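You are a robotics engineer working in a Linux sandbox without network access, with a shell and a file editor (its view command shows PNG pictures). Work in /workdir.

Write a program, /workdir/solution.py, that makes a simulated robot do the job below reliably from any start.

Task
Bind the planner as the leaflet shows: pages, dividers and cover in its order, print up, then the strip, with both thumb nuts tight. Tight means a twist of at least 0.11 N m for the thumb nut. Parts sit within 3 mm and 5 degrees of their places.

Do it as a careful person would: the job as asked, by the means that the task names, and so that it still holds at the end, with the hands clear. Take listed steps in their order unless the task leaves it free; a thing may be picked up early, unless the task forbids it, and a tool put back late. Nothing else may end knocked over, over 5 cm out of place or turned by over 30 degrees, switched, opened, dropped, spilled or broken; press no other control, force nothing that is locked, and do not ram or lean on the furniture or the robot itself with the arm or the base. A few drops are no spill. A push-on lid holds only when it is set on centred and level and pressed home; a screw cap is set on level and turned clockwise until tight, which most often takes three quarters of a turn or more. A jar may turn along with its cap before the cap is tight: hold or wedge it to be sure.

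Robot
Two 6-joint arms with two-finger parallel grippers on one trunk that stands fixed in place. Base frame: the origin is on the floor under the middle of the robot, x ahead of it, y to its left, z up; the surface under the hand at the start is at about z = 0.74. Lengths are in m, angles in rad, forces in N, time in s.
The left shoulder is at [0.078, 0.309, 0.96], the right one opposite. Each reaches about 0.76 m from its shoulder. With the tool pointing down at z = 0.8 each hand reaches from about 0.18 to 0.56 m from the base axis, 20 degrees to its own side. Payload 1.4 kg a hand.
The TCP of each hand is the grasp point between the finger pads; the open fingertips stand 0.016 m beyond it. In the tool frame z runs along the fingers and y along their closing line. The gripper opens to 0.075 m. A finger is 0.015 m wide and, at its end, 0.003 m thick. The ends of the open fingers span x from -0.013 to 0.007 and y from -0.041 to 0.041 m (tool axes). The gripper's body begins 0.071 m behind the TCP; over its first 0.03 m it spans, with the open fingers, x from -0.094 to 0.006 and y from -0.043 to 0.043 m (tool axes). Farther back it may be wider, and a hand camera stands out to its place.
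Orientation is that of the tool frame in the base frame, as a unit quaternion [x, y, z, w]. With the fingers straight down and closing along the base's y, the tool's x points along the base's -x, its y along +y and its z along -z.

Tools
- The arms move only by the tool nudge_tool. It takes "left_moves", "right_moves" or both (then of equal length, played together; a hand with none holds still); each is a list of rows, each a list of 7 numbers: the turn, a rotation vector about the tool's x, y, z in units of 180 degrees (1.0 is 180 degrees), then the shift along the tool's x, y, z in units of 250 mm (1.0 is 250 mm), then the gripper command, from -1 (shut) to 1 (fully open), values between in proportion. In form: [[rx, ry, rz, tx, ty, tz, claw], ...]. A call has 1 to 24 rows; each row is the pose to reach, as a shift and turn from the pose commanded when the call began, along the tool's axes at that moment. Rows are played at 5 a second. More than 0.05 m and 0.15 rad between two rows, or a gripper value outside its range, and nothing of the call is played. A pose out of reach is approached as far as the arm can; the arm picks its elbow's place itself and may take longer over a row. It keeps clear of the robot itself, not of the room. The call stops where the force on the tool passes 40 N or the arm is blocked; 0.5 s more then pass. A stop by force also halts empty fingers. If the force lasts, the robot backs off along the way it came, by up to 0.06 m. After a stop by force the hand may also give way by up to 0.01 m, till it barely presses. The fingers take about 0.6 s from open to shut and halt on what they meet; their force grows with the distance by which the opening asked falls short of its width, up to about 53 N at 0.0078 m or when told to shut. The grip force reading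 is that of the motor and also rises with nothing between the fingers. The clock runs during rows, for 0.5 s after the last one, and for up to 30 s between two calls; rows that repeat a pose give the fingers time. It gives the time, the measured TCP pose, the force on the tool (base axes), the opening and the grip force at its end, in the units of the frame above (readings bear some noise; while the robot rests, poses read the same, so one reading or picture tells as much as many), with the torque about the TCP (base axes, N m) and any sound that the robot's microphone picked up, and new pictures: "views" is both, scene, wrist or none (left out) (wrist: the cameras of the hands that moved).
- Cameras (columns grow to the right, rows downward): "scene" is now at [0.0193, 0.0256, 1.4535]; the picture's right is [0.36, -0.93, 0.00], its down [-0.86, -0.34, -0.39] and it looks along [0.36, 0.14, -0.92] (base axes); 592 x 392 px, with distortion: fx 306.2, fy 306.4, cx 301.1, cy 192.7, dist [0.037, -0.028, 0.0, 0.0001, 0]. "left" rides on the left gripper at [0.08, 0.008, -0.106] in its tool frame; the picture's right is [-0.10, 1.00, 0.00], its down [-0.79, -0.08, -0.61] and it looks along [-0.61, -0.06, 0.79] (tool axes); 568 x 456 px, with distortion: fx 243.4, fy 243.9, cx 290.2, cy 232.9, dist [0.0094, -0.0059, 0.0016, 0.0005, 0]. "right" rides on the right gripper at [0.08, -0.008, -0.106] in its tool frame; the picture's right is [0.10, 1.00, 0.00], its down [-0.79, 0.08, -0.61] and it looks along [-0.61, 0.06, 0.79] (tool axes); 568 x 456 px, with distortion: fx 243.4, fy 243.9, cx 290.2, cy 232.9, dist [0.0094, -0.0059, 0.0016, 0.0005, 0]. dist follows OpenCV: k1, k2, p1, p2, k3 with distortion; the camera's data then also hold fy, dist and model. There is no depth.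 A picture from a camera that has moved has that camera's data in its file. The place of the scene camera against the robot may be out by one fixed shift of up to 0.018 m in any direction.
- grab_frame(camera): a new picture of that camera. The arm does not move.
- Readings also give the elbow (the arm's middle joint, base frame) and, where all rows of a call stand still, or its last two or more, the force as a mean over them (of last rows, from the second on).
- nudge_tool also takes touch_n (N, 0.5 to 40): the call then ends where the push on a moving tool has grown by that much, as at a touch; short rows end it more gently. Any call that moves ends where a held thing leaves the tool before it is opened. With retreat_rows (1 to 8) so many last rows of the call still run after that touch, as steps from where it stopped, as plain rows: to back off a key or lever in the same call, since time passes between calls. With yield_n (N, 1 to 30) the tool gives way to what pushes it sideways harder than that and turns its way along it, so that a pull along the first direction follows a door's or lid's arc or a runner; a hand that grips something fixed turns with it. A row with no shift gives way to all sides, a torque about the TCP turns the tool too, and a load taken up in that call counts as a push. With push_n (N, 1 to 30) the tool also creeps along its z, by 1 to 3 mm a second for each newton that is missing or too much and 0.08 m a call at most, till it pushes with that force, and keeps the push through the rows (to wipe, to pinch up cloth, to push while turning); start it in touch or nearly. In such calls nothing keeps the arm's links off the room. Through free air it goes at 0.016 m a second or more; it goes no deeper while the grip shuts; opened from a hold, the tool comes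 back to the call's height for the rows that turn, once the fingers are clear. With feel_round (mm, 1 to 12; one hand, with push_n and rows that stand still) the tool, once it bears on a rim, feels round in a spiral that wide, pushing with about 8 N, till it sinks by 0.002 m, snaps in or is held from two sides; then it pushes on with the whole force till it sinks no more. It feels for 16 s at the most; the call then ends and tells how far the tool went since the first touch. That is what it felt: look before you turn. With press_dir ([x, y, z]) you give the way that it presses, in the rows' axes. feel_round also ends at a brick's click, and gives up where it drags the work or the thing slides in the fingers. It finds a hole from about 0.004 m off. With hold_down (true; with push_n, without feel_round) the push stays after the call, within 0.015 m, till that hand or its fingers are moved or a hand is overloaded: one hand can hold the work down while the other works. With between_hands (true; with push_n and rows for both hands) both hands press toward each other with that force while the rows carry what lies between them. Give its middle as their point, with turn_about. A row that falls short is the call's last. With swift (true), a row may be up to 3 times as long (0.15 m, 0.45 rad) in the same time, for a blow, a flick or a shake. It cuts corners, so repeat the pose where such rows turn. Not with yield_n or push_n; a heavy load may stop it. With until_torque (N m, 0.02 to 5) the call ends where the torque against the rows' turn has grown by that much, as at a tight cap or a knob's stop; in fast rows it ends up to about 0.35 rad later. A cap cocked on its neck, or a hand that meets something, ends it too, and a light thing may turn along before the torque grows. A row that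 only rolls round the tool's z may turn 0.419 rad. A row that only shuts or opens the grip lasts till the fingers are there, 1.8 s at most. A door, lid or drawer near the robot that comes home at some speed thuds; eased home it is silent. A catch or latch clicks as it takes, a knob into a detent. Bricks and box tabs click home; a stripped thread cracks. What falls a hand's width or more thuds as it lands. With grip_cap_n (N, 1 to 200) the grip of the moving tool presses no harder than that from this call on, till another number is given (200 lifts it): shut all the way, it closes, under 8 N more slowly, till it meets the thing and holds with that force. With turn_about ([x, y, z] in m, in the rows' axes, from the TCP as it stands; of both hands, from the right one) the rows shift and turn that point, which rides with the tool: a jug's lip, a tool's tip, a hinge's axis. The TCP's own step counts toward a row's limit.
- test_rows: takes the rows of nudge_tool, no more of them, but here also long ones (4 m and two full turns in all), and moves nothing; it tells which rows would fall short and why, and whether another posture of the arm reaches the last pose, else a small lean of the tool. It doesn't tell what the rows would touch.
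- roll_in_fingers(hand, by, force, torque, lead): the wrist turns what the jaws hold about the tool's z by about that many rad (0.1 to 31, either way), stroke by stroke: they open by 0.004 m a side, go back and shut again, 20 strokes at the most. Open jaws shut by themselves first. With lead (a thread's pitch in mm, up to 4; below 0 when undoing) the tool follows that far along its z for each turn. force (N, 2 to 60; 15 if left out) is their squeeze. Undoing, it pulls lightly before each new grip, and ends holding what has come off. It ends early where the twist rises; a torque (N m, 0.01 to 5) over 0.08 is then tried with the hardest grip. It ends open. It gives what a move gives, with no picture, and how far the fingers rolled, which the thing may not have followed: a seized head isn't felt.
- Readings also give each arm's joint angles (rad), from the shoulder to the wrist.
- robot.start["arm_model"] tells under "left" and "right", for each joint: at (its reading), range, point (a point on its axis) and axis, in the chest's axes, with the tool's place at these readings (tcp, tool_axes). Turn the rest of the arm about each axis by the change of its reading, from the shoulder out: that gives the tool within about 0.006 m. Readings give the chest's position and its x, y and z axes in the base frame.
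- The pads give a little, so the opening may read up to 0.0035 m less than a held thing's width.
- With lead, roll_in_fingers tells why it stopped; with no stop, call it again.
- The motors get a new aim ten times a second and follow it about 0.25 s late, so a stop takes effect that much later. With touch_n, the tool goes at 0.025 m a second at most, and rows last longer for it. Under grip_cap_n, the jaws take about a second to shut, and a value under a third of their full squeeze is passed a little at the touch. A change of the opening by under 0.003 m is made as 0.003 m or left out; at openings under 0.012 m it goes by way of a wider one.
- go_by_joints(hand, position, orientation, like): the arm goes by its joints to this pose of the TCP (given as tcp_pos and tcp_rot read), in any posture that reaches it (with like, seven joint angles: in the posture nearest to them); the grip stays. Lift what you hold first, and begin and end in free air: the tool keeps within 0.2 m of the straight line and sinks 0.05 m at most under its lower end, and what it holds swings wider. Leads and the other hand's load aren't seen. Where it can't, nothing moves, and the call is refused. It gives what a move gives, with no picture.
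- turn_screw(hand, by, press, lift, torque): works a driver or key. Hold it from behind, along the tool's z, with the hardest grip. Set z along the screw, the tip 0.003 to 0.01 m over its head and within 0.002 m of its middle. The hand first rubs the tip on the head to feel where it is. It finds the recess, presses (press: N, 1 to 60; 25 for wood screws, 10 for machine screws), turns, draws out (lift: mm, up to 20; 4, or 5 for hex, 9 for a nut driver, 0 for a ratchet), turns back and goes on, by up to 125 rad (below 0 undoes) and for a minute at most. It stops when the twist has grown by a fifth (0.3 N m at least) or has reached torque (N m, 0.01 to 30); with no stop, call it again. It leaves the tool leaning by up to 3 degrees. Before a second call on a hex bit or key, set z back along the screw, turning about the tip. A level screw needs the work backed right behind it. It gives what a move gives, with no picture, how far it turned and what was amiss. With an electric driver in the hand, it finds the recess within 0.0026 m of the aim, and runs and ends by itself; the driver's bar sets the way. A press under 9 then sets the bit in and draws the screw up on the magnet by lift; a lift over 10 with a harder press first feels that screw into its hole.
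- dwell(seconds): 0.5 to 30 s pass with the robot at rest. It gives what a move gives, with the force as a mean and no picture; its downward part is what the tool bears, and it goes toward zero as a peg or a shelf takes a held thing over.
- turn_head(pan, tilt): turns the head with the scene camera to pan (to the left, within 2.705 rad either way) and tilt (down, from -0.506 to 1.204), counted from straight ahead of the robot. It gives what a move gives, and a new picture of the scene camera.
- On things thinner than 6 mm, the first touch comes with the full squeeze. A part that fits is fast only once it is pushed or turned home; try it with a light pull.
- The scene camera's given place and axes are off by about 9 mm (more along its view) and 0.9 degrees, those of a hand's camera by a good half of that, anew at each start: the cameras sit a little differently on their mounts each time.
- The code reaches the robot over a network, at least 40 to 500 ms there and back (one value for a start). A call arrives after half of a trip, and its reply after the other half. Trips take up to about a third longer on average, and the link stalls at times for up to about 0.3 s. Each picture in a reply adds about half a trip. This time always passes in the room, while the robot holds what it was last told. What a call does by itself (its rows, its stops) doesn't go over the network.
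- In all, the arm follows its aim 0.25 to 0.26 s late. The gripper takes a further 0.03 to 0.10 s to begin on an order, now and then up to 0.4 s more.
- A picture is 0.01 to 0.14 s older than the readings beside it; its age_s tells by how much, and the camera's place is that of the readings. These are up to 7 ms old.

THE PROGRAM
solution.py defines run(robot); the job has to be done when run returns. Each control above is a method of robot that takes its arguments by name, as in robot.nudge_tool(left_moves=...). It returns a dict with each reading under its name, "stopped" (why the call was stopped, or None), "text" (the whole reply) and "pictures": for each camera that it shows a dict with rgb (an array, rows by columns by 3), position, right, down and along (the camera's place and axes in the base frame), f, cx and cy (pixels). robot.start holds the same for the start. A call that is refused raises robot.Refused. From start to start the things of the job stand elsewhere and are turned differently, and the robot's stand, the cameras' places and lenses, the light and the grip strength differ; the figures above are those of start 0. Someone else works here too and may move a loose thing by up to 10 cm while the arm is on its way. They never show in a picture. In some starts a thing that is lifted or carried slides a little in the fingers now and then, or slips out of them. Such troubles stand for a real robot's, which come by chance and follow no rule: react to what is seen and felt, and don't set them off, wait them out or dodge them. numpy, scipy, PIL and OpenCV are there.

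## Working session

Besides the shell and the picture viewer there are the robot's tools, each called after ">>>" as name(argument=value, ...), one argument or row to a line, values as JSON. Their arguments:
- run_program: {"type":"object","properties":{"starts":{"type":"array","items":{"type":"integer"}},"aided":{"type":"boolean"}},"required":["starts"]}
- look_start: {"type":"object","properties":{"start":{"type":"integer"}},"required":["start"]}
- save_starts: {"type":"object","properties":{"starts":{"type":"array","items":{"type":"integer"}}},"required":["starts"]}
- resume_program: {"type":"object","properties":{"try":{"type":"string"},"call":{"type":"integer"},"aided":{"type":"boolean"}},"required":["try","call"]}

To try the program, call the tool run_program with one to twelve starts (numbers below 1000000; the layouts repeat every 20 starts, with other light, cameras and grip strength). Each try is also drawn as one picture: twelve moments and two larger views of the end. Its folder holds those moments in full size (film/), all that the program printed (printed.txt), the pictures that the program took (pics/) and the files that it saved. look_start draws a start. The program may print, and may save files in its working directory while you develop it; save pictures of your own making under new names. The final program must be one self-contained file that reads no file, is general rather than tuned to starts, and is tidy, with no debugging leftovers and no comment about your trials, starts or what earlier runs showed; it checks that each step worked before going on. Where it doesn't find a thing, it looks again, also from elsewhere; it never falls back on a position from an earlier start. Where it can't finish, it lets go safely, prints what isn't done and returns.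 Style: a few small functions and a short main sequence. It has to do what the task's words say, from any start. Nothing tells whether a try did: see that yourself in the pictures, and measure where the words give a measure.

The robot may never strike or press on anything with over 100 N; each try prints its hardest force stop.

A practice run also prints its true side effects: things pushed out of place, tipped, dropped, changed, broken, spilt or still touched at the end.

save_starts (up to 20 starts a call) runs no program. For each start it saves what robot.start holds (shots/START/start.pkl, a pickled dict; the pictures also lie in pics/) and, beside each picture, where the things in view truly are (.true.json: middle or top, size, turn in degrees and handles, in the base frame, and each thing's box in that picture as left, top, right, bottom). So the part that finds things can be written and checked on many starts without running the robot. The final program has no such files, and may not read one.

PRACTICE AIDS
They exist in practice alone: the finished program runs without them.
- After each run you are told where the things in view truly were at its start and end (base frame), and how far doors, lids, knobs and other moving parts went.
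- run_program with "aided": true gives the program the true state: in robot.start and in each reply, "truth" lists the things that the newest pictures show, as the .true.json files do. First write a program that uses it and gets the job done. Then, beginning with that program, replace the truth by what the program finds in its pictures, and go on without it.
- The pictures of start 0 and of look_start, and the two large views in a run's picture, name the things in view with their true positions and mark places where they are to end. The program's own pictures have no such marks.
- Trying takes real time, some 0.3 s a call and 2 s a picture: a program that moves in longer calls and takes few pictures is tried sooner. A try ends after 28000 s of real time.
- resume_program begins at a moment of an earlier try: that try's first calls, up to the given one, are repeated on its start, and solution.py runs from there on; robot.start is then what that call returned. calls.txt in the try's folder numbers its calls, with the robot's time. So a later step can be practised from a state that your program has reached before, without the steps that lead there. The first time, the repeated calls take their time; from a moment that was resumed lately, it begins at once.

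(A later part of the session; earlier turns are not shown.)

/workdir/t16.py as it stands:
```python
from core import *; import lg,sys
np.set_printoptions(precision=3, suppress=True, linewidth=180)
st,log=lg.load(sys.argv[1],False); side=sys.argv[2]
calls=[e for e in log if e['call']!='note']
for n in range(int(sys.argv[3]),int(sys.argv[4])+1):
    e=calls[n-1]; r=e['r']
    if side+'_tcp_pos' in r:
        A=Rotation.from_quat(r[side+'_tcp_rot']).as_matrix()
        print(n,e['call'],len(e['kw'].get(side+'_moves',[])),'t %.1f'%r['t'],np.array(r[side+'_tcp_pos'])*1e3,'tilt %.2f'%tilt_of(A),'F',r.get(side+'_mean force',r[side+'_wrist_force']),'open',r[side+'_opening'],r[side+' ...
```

View /workdir/v/b.png

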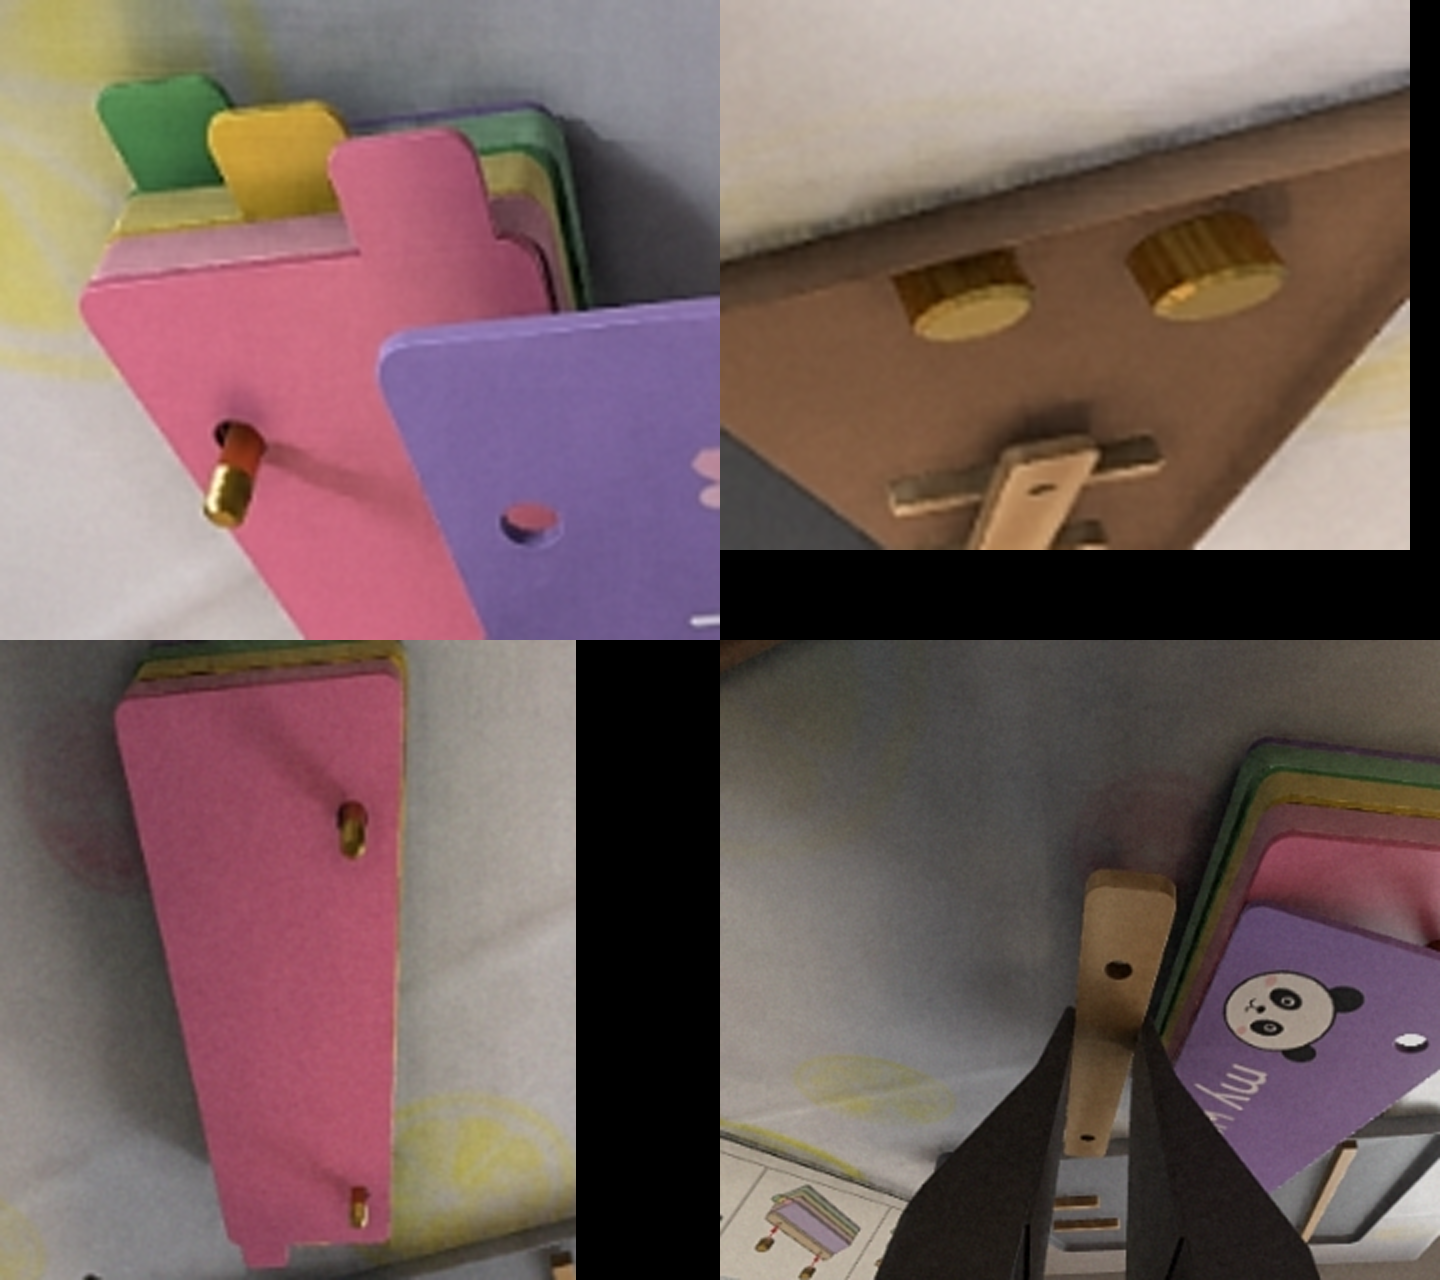

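```bash
cd /workdir; python3 tr.py 018_start7 gripped bound work | tail; cat runs/018_start7/printed.txt | tail -5; tail -8 runs/018_start7/calls.txt | cut -c1-250; for r in runs/016* runs/018*; do echo $r; python3 tr.py ${r#runs/} load | awk '{print $0}' | python3 -c "
import sys,re
for l in sys.stdin:
    m=re.search(r'slip=(.*)',l)
    if m:
        v=[float(x) for x in m.group(1).split()]
        if max(map(abs,v[:3]))>2.5 or max(map(abs,v[3:]))>25: print('  ',l.strip())
"; done
```

```text
143#53 gripped green divider opening=0.0551
167#60 bound green divider pose=(407 234 13.8 3d) level=0.752
176#64 gripped yellow pages opening=0.0555
194#69 bound yellow pages pose=(407 232 21.4 4d) level=0.76
203#73 gripped yellow divider opening=0.0551
220#78 bound yellow divider pose=(407 230 24.4 4d) level=0.762
249#91 gripped pink pages opening=0.0555
270#97 bound pink pages pose=(408 230 31.6 4d) level=0.77
279#101 gripped pink divider opening=0.0555
280 nudge_tool !! stopped in row 16 (left hand): the held thing left the tool; the commanded pose is now the measured one  t: 703.5 left_tcp_pos: [0.3864, 0.176, 0.8219] left_tcp_rot: [-0.036, 0.995, 0.01, 0.091] left_wrist_force: [-0.1, 0.0, -0.4] left_torque: [-0.06, 0.0, -0.02] left_opening: 0.0361 left_finger_force: 0
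  File "solution.py", line 939, in check_hold
    raise Trouble(f"the {part.name} is not in the hand")
<run_path>.Trouble: the pink divider is not in the hand

calls 281 cpu 133
274 689.1 s grab_frame
275 692.8 s nudge_tool
276 693.0 s grab_frame
277 696.2 s nudge_tool
278 696.4 s grab_frame
279 699.2 s nudge_tool
280 703.5 s nudge_tool
281 704.4 s go_by_joints
runs/016_start0
runs/016_start5
   149#60 load green divider share=0.878 slip=0.1 -0.2 -0.0 31.8 -3.1 1.2
runs/018_start0
runs/018_start12
runs/018_start14
   130#50 load green divider share=0.846 slip=0.3 0.1 1.2 -7.6 -53.0 -0.8
   149#56 load green divider share=0.804 slip=0.1 -0.0 1.2 3.6 -54.2 -1.6
runs/018_start17
   135#51 load green divider share=0.85 slip=-0.0 -0.1 1.2 44.1 -2.2 2.1
runs/018_start3
runs/018_start4
   178#64 load yellow pages share=0.973 slip=0.3 -0.2 -2.3 0.3 75.0 -0.2
runs/018_start5
runs/018_start7
   148#54 load green divider share=0.903 slip=1.1 -0.1 -1.1 -18.8 83.1 -12.8
```

```bash
cd /workdir; python3 tr.py 018_start7 272 281; python3 t16.py 018_start7 left 275 281;  python3 tr.py 018_start7 140 168; python3 tr.py 018_start14 122 156; python3 tr.py 018_start4 170 190; ls runs/018_start7/film
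```

```text
272#98 inspect pink divider left hint=(406 11 12.2 5d) found=(403 1 17.0 5d)
274#99 sight pink divider share=0.994 pose=(402 0 17.2 5d) was=(403 1 17.0 5d)
276#100 sight pink divider share=0.866 pose=(401 1 17.0 5d) was=(402 0 17.2 5d)
278#101 sight pink divider share=0.89 pose=(401 1 16.9 5d) was=(401 1 17.0 5d)
278#101 grasp pink divider miss=-0.6 -2.0 -0.1 depth=0.006
279#101 gripped pink divider opening=0.0555
280 nudge_tool !! stopped in row 16 (left hand): the held thing left the tool; the commanded pose is now the measured one  t: 703.5 left_tcp_pos: [0.3864, 0.176, 0.8219] left_tcp_rot: [-0.036, 0.995, 0.01, 0.091] left_wrist_force: [-0.1, 0.0, -0.4] left_torque: [-0.06, 0.0, -0.02] left_opening: 0.0361 left_finger_force: 0
275 nudge_tool 10 t 692.8 [379.1  14.9 781.7] tilt 0.23 F [0.38, 0.04, 1.17] open 0.0749 0.1  
277 nudge_tool 11 t 696.2 [375.9  13.9 765.6] tilt 0.21 F [0.19, 0.29, 1.75] open 0.0749 0.0  
279 nudge_tool 3 t 699.2 [374.6  13.4 763.7] tilt 0.21 F [0.33, 0.34, 1.65] open 0.0555 6.9  
280 nudge_tool 23 t 703.5 [386.4 176.  821.9] tilt 0.18 F [-0.1, 0.0, -0.4] open 0.0361 0.0 stopped in row 16 (left hand): the held thing left the tool; the commanded pose is now the measured one 
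281 go_by_joints 0 t 704.4 [386.3 176.  821.8] tilt 0.18 F [-0.1, 0.4, -0.7] open 0.0213 0.1  
140#52 sight green divider share=0.919 pose=(409 -88 18.7 5d) was=(409 -88 18.9 5d)
142#53 sight green divider share=0.884 pose=(408 -87 17.2 5d) was=(409 -88 18.7 5d)
142#53 grasp green divider miss=2.6 0.3 0.9 depth=0.006
143#53 gripped green divider opening=0.0551
148#54 load green divider share=0.903 slip=1.1 -0.1 -1.1 -18.8 83.1 -12.8
148#54 sight green pages share=0.932 pose=(409 238 10.8 -1d) was=(410 239 11.2 -1d)
151#55 load green divider share=0.945 slip=0.0 0.0 -0.0 4.1 0.5 1.1
151#55 planner share=1 moved=-0.0 0.3 0.1 -0.0 0.0 -0.0
151#55 misses misses=-0.3 -0.9 2.3 -0.3 -0.8 2.0
154#56 load green divider share=0.918 slip=-0.0 0.0 0.0 -2.0 0.8 -0.2
154#56 planner share=1 moved=-0.2 0.3 0.0 -0.0 0.0 -0.0
154#56 misses misses=1.6 0.8 0.3 1.6 0.9 0.2
157#57 load green divider share=0.918 slip=0.0 0.0 -0.0 -1.0 -0.2 0.2
157#57 planner share=0.955 moved=-0.1 1.0 0.0 -0.0 0.0 -0.4
157#57 misses misses=-1.2 -1.6 2.4 -1.2 -1.4 3.0
160#58 load green divider share=0.938 slip=-0.0 -0.0 0.0 1.6 -0.1 -0.2
160#58 planner share=0.978 moved=-0.3 -0.1 0.1 -0.0 0.0 0.1
160#58 misses misses=0.2 0.5 2.7 0.2 0.3 2.8
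160#58 descend green divider tries=3
162#59 load green divider share=0.87 slip=0.0 -0.0 0.1 3.5 -3.5 0.8
162#59 planner share=0.95 moved=-0.3 0.3 0.0 -0.0 0.0 -0.0
162#59 misses misses=-0.7 1.3 -6.5 -0.7 1.1 -6.0
167#60 inspect green divider left hint=(409 239 12.8 -1d) found=(407 234 13.8 3d)
167#60 bound green divider pose=(407 234 13.8 3d) level=0.752
122#47 load green divider share=0.853 slip=0.2 0.2 -0.4 4.7 -0.8 -0.6
122#47 sight green pages share=0.96 pose=(382 183 12.6 61d) was=(384 184 10.5 61d)
125#48 load green divider share=0.872 slip=-0.2 -0.1 0.1 4.4 -0.2 -0.1
125#48 planner share=0.522 moved=0.2 0.4 0.1 0.0 0.0 -0.2
125#48 misses misses=-0.7 1.5 2.7 -0.7 1.9 2.7
128#49 load green divider share=0.859 slip=-0.0 -0.0 0.0 0.3 -0.2 0.3
128#49 planner share=0.609 moved=0.2 0.7 0.0 0.0 0.0 -0.3
128#49 misses misses=-0.1 -0.2 2.9 -0.1 -0.1 2.7
128#49 descend green divider tries=1
130#50 load green divider share=0.846 slip=0.3 0.1 1.2 -7.6 -53.0 -0.8
130#50 planner share=0.929 moved=0.3 0.6 -0.0 -0.0 -0.0 -0.2
130#50 misses misses=0.1 0.3 -5.5 -0.0 0.4 0.1
135#51 load green divider share=0.926 slip=-0.1 0.0 0.1 -12.4 0.8 0.7
135#51 sight green pages share=0.938 pose=(380 185 15.4 63d) was=(382 183 12.6 61d)
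138#52 load green divider share=0.859 slip=-0.1 -0.1 0.2 15.5 -6.8 -0.4
138#52 planner share=0.442 moved=-0.4 0.1 -0.1 -0.0 -0.1 -0.1
138#52 misses misses=-0.4 0.1 -0.5 -0.4 0.7 0.3
141#53 load green divider share=0.899 slip=-0.1 0.0 0.1 -9.1 0.5 0.1
141#53 planner share=0.429 moved=-0.2 0.2 -0.1 -0.0 -0.1 -0.0
141#53 misses misses=-2.5 -1.0 1.2 -2.5 -1.3 0.1
144#54 load green divider share=0.878 slip=0.1 0.0 -0.1 5.3 -2.7 -0.5
144#54 planner share=0.273 moved=0.0 -0.3 -0.1 -0.0 -0.0 0.2
144#54 misses misses=0.3 0.9 -0.1 0.3 1.2 0.6
147#55 load green divider share=0.878 slip=-0.2 -0.1 0.1 1.9 0.3 0.6
147#55 planner share=0.364 moved=-0.2 -0.0 -0.1 -0.0 -0.1 0.0
147#55 misses misses=-0.0 0.0 3.4 -0.0 -0.2 3.6
147#55 descend green divider tries=3
149#56 load green divider share=0.804 slip=0.1 -0.0 1.2 3.6 -54.2 -1.6
149#56 planner share=0.25 moved=-0.1 -0.0 -0.1 -0.0 -0.0 0.0
149#56 misses misses=-0.1 -0.4 -6.8 -0.2 -0.8 -1.3
154#57 load green divider share=0.872 slip=-0.3 0.1 0.2 -15.8 3.4 0.1
154#57 sight green pages share=0.269 pose=(388 178 14.1 53d) was=(380 185 15.4 63d)
170#62 sight yellow pages share=0.988 pose=(449 478 19.9 -8d) was=(450 478 20.7 -8d)
172#63 sight yellow pages share=0.988 pose=(449 478 19.7 -8d) was=(449 478 19.9 -8d)
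172#63 grasp yellow pages miss=0.1 1.2 1.3 depth=0.009
173#63 gripped yellow pages opening=0.0555
178#64 load yellow pages share=0.973 slip=0.3 -0.2 -2.3 0.3 75.0 -0.2
178#64 sight green divider share=0.944 pose=(451 259 11.4 4d) was=(451 259 12.5 4d)
181#65 load yellow pages share=0.98 slip=0.1 0.0 -0.1 1.8 -0.3 0.2
181#65 planner share=0.95 moved=0.3 0.4 0.1 -0.0 0.1 -0.1
181#65 misses misses=-1.9 -0.5 2.1 -1.9 -1.0 1.8
184#66 load yellow pages share=0.98 slip=-0.0 -0.0 -0.0 0.3 0.1 0.2
184#66 planner share=0.714 moved=-0.2 0.3 0.1 0.0 0.0 -0.2
184#66 misses misses=0.4 -0.6 1.6 0.4 -0.4 1.4
184#66 descend yellow pages tries=1
186#67 load yellow pages share=0.966 slip=-0.0 -0.0 0.0 0.9 -0.2 0.2
186#67 planner share=0.763 moved=-0.2 0.2 0.0 -0.0 0.0 -0.1
186#67 misses misses=0.2 -0.3 -7.4 0.2 -0.1 -7.6
00_0s.png
01_23s.png
02_48s.png
03_83s.png
04_116s.png
05_153s.png
06_230s.png
07_291s.png
08_366s.png
09_486s.png
10_601s.png
11_704s.png
```

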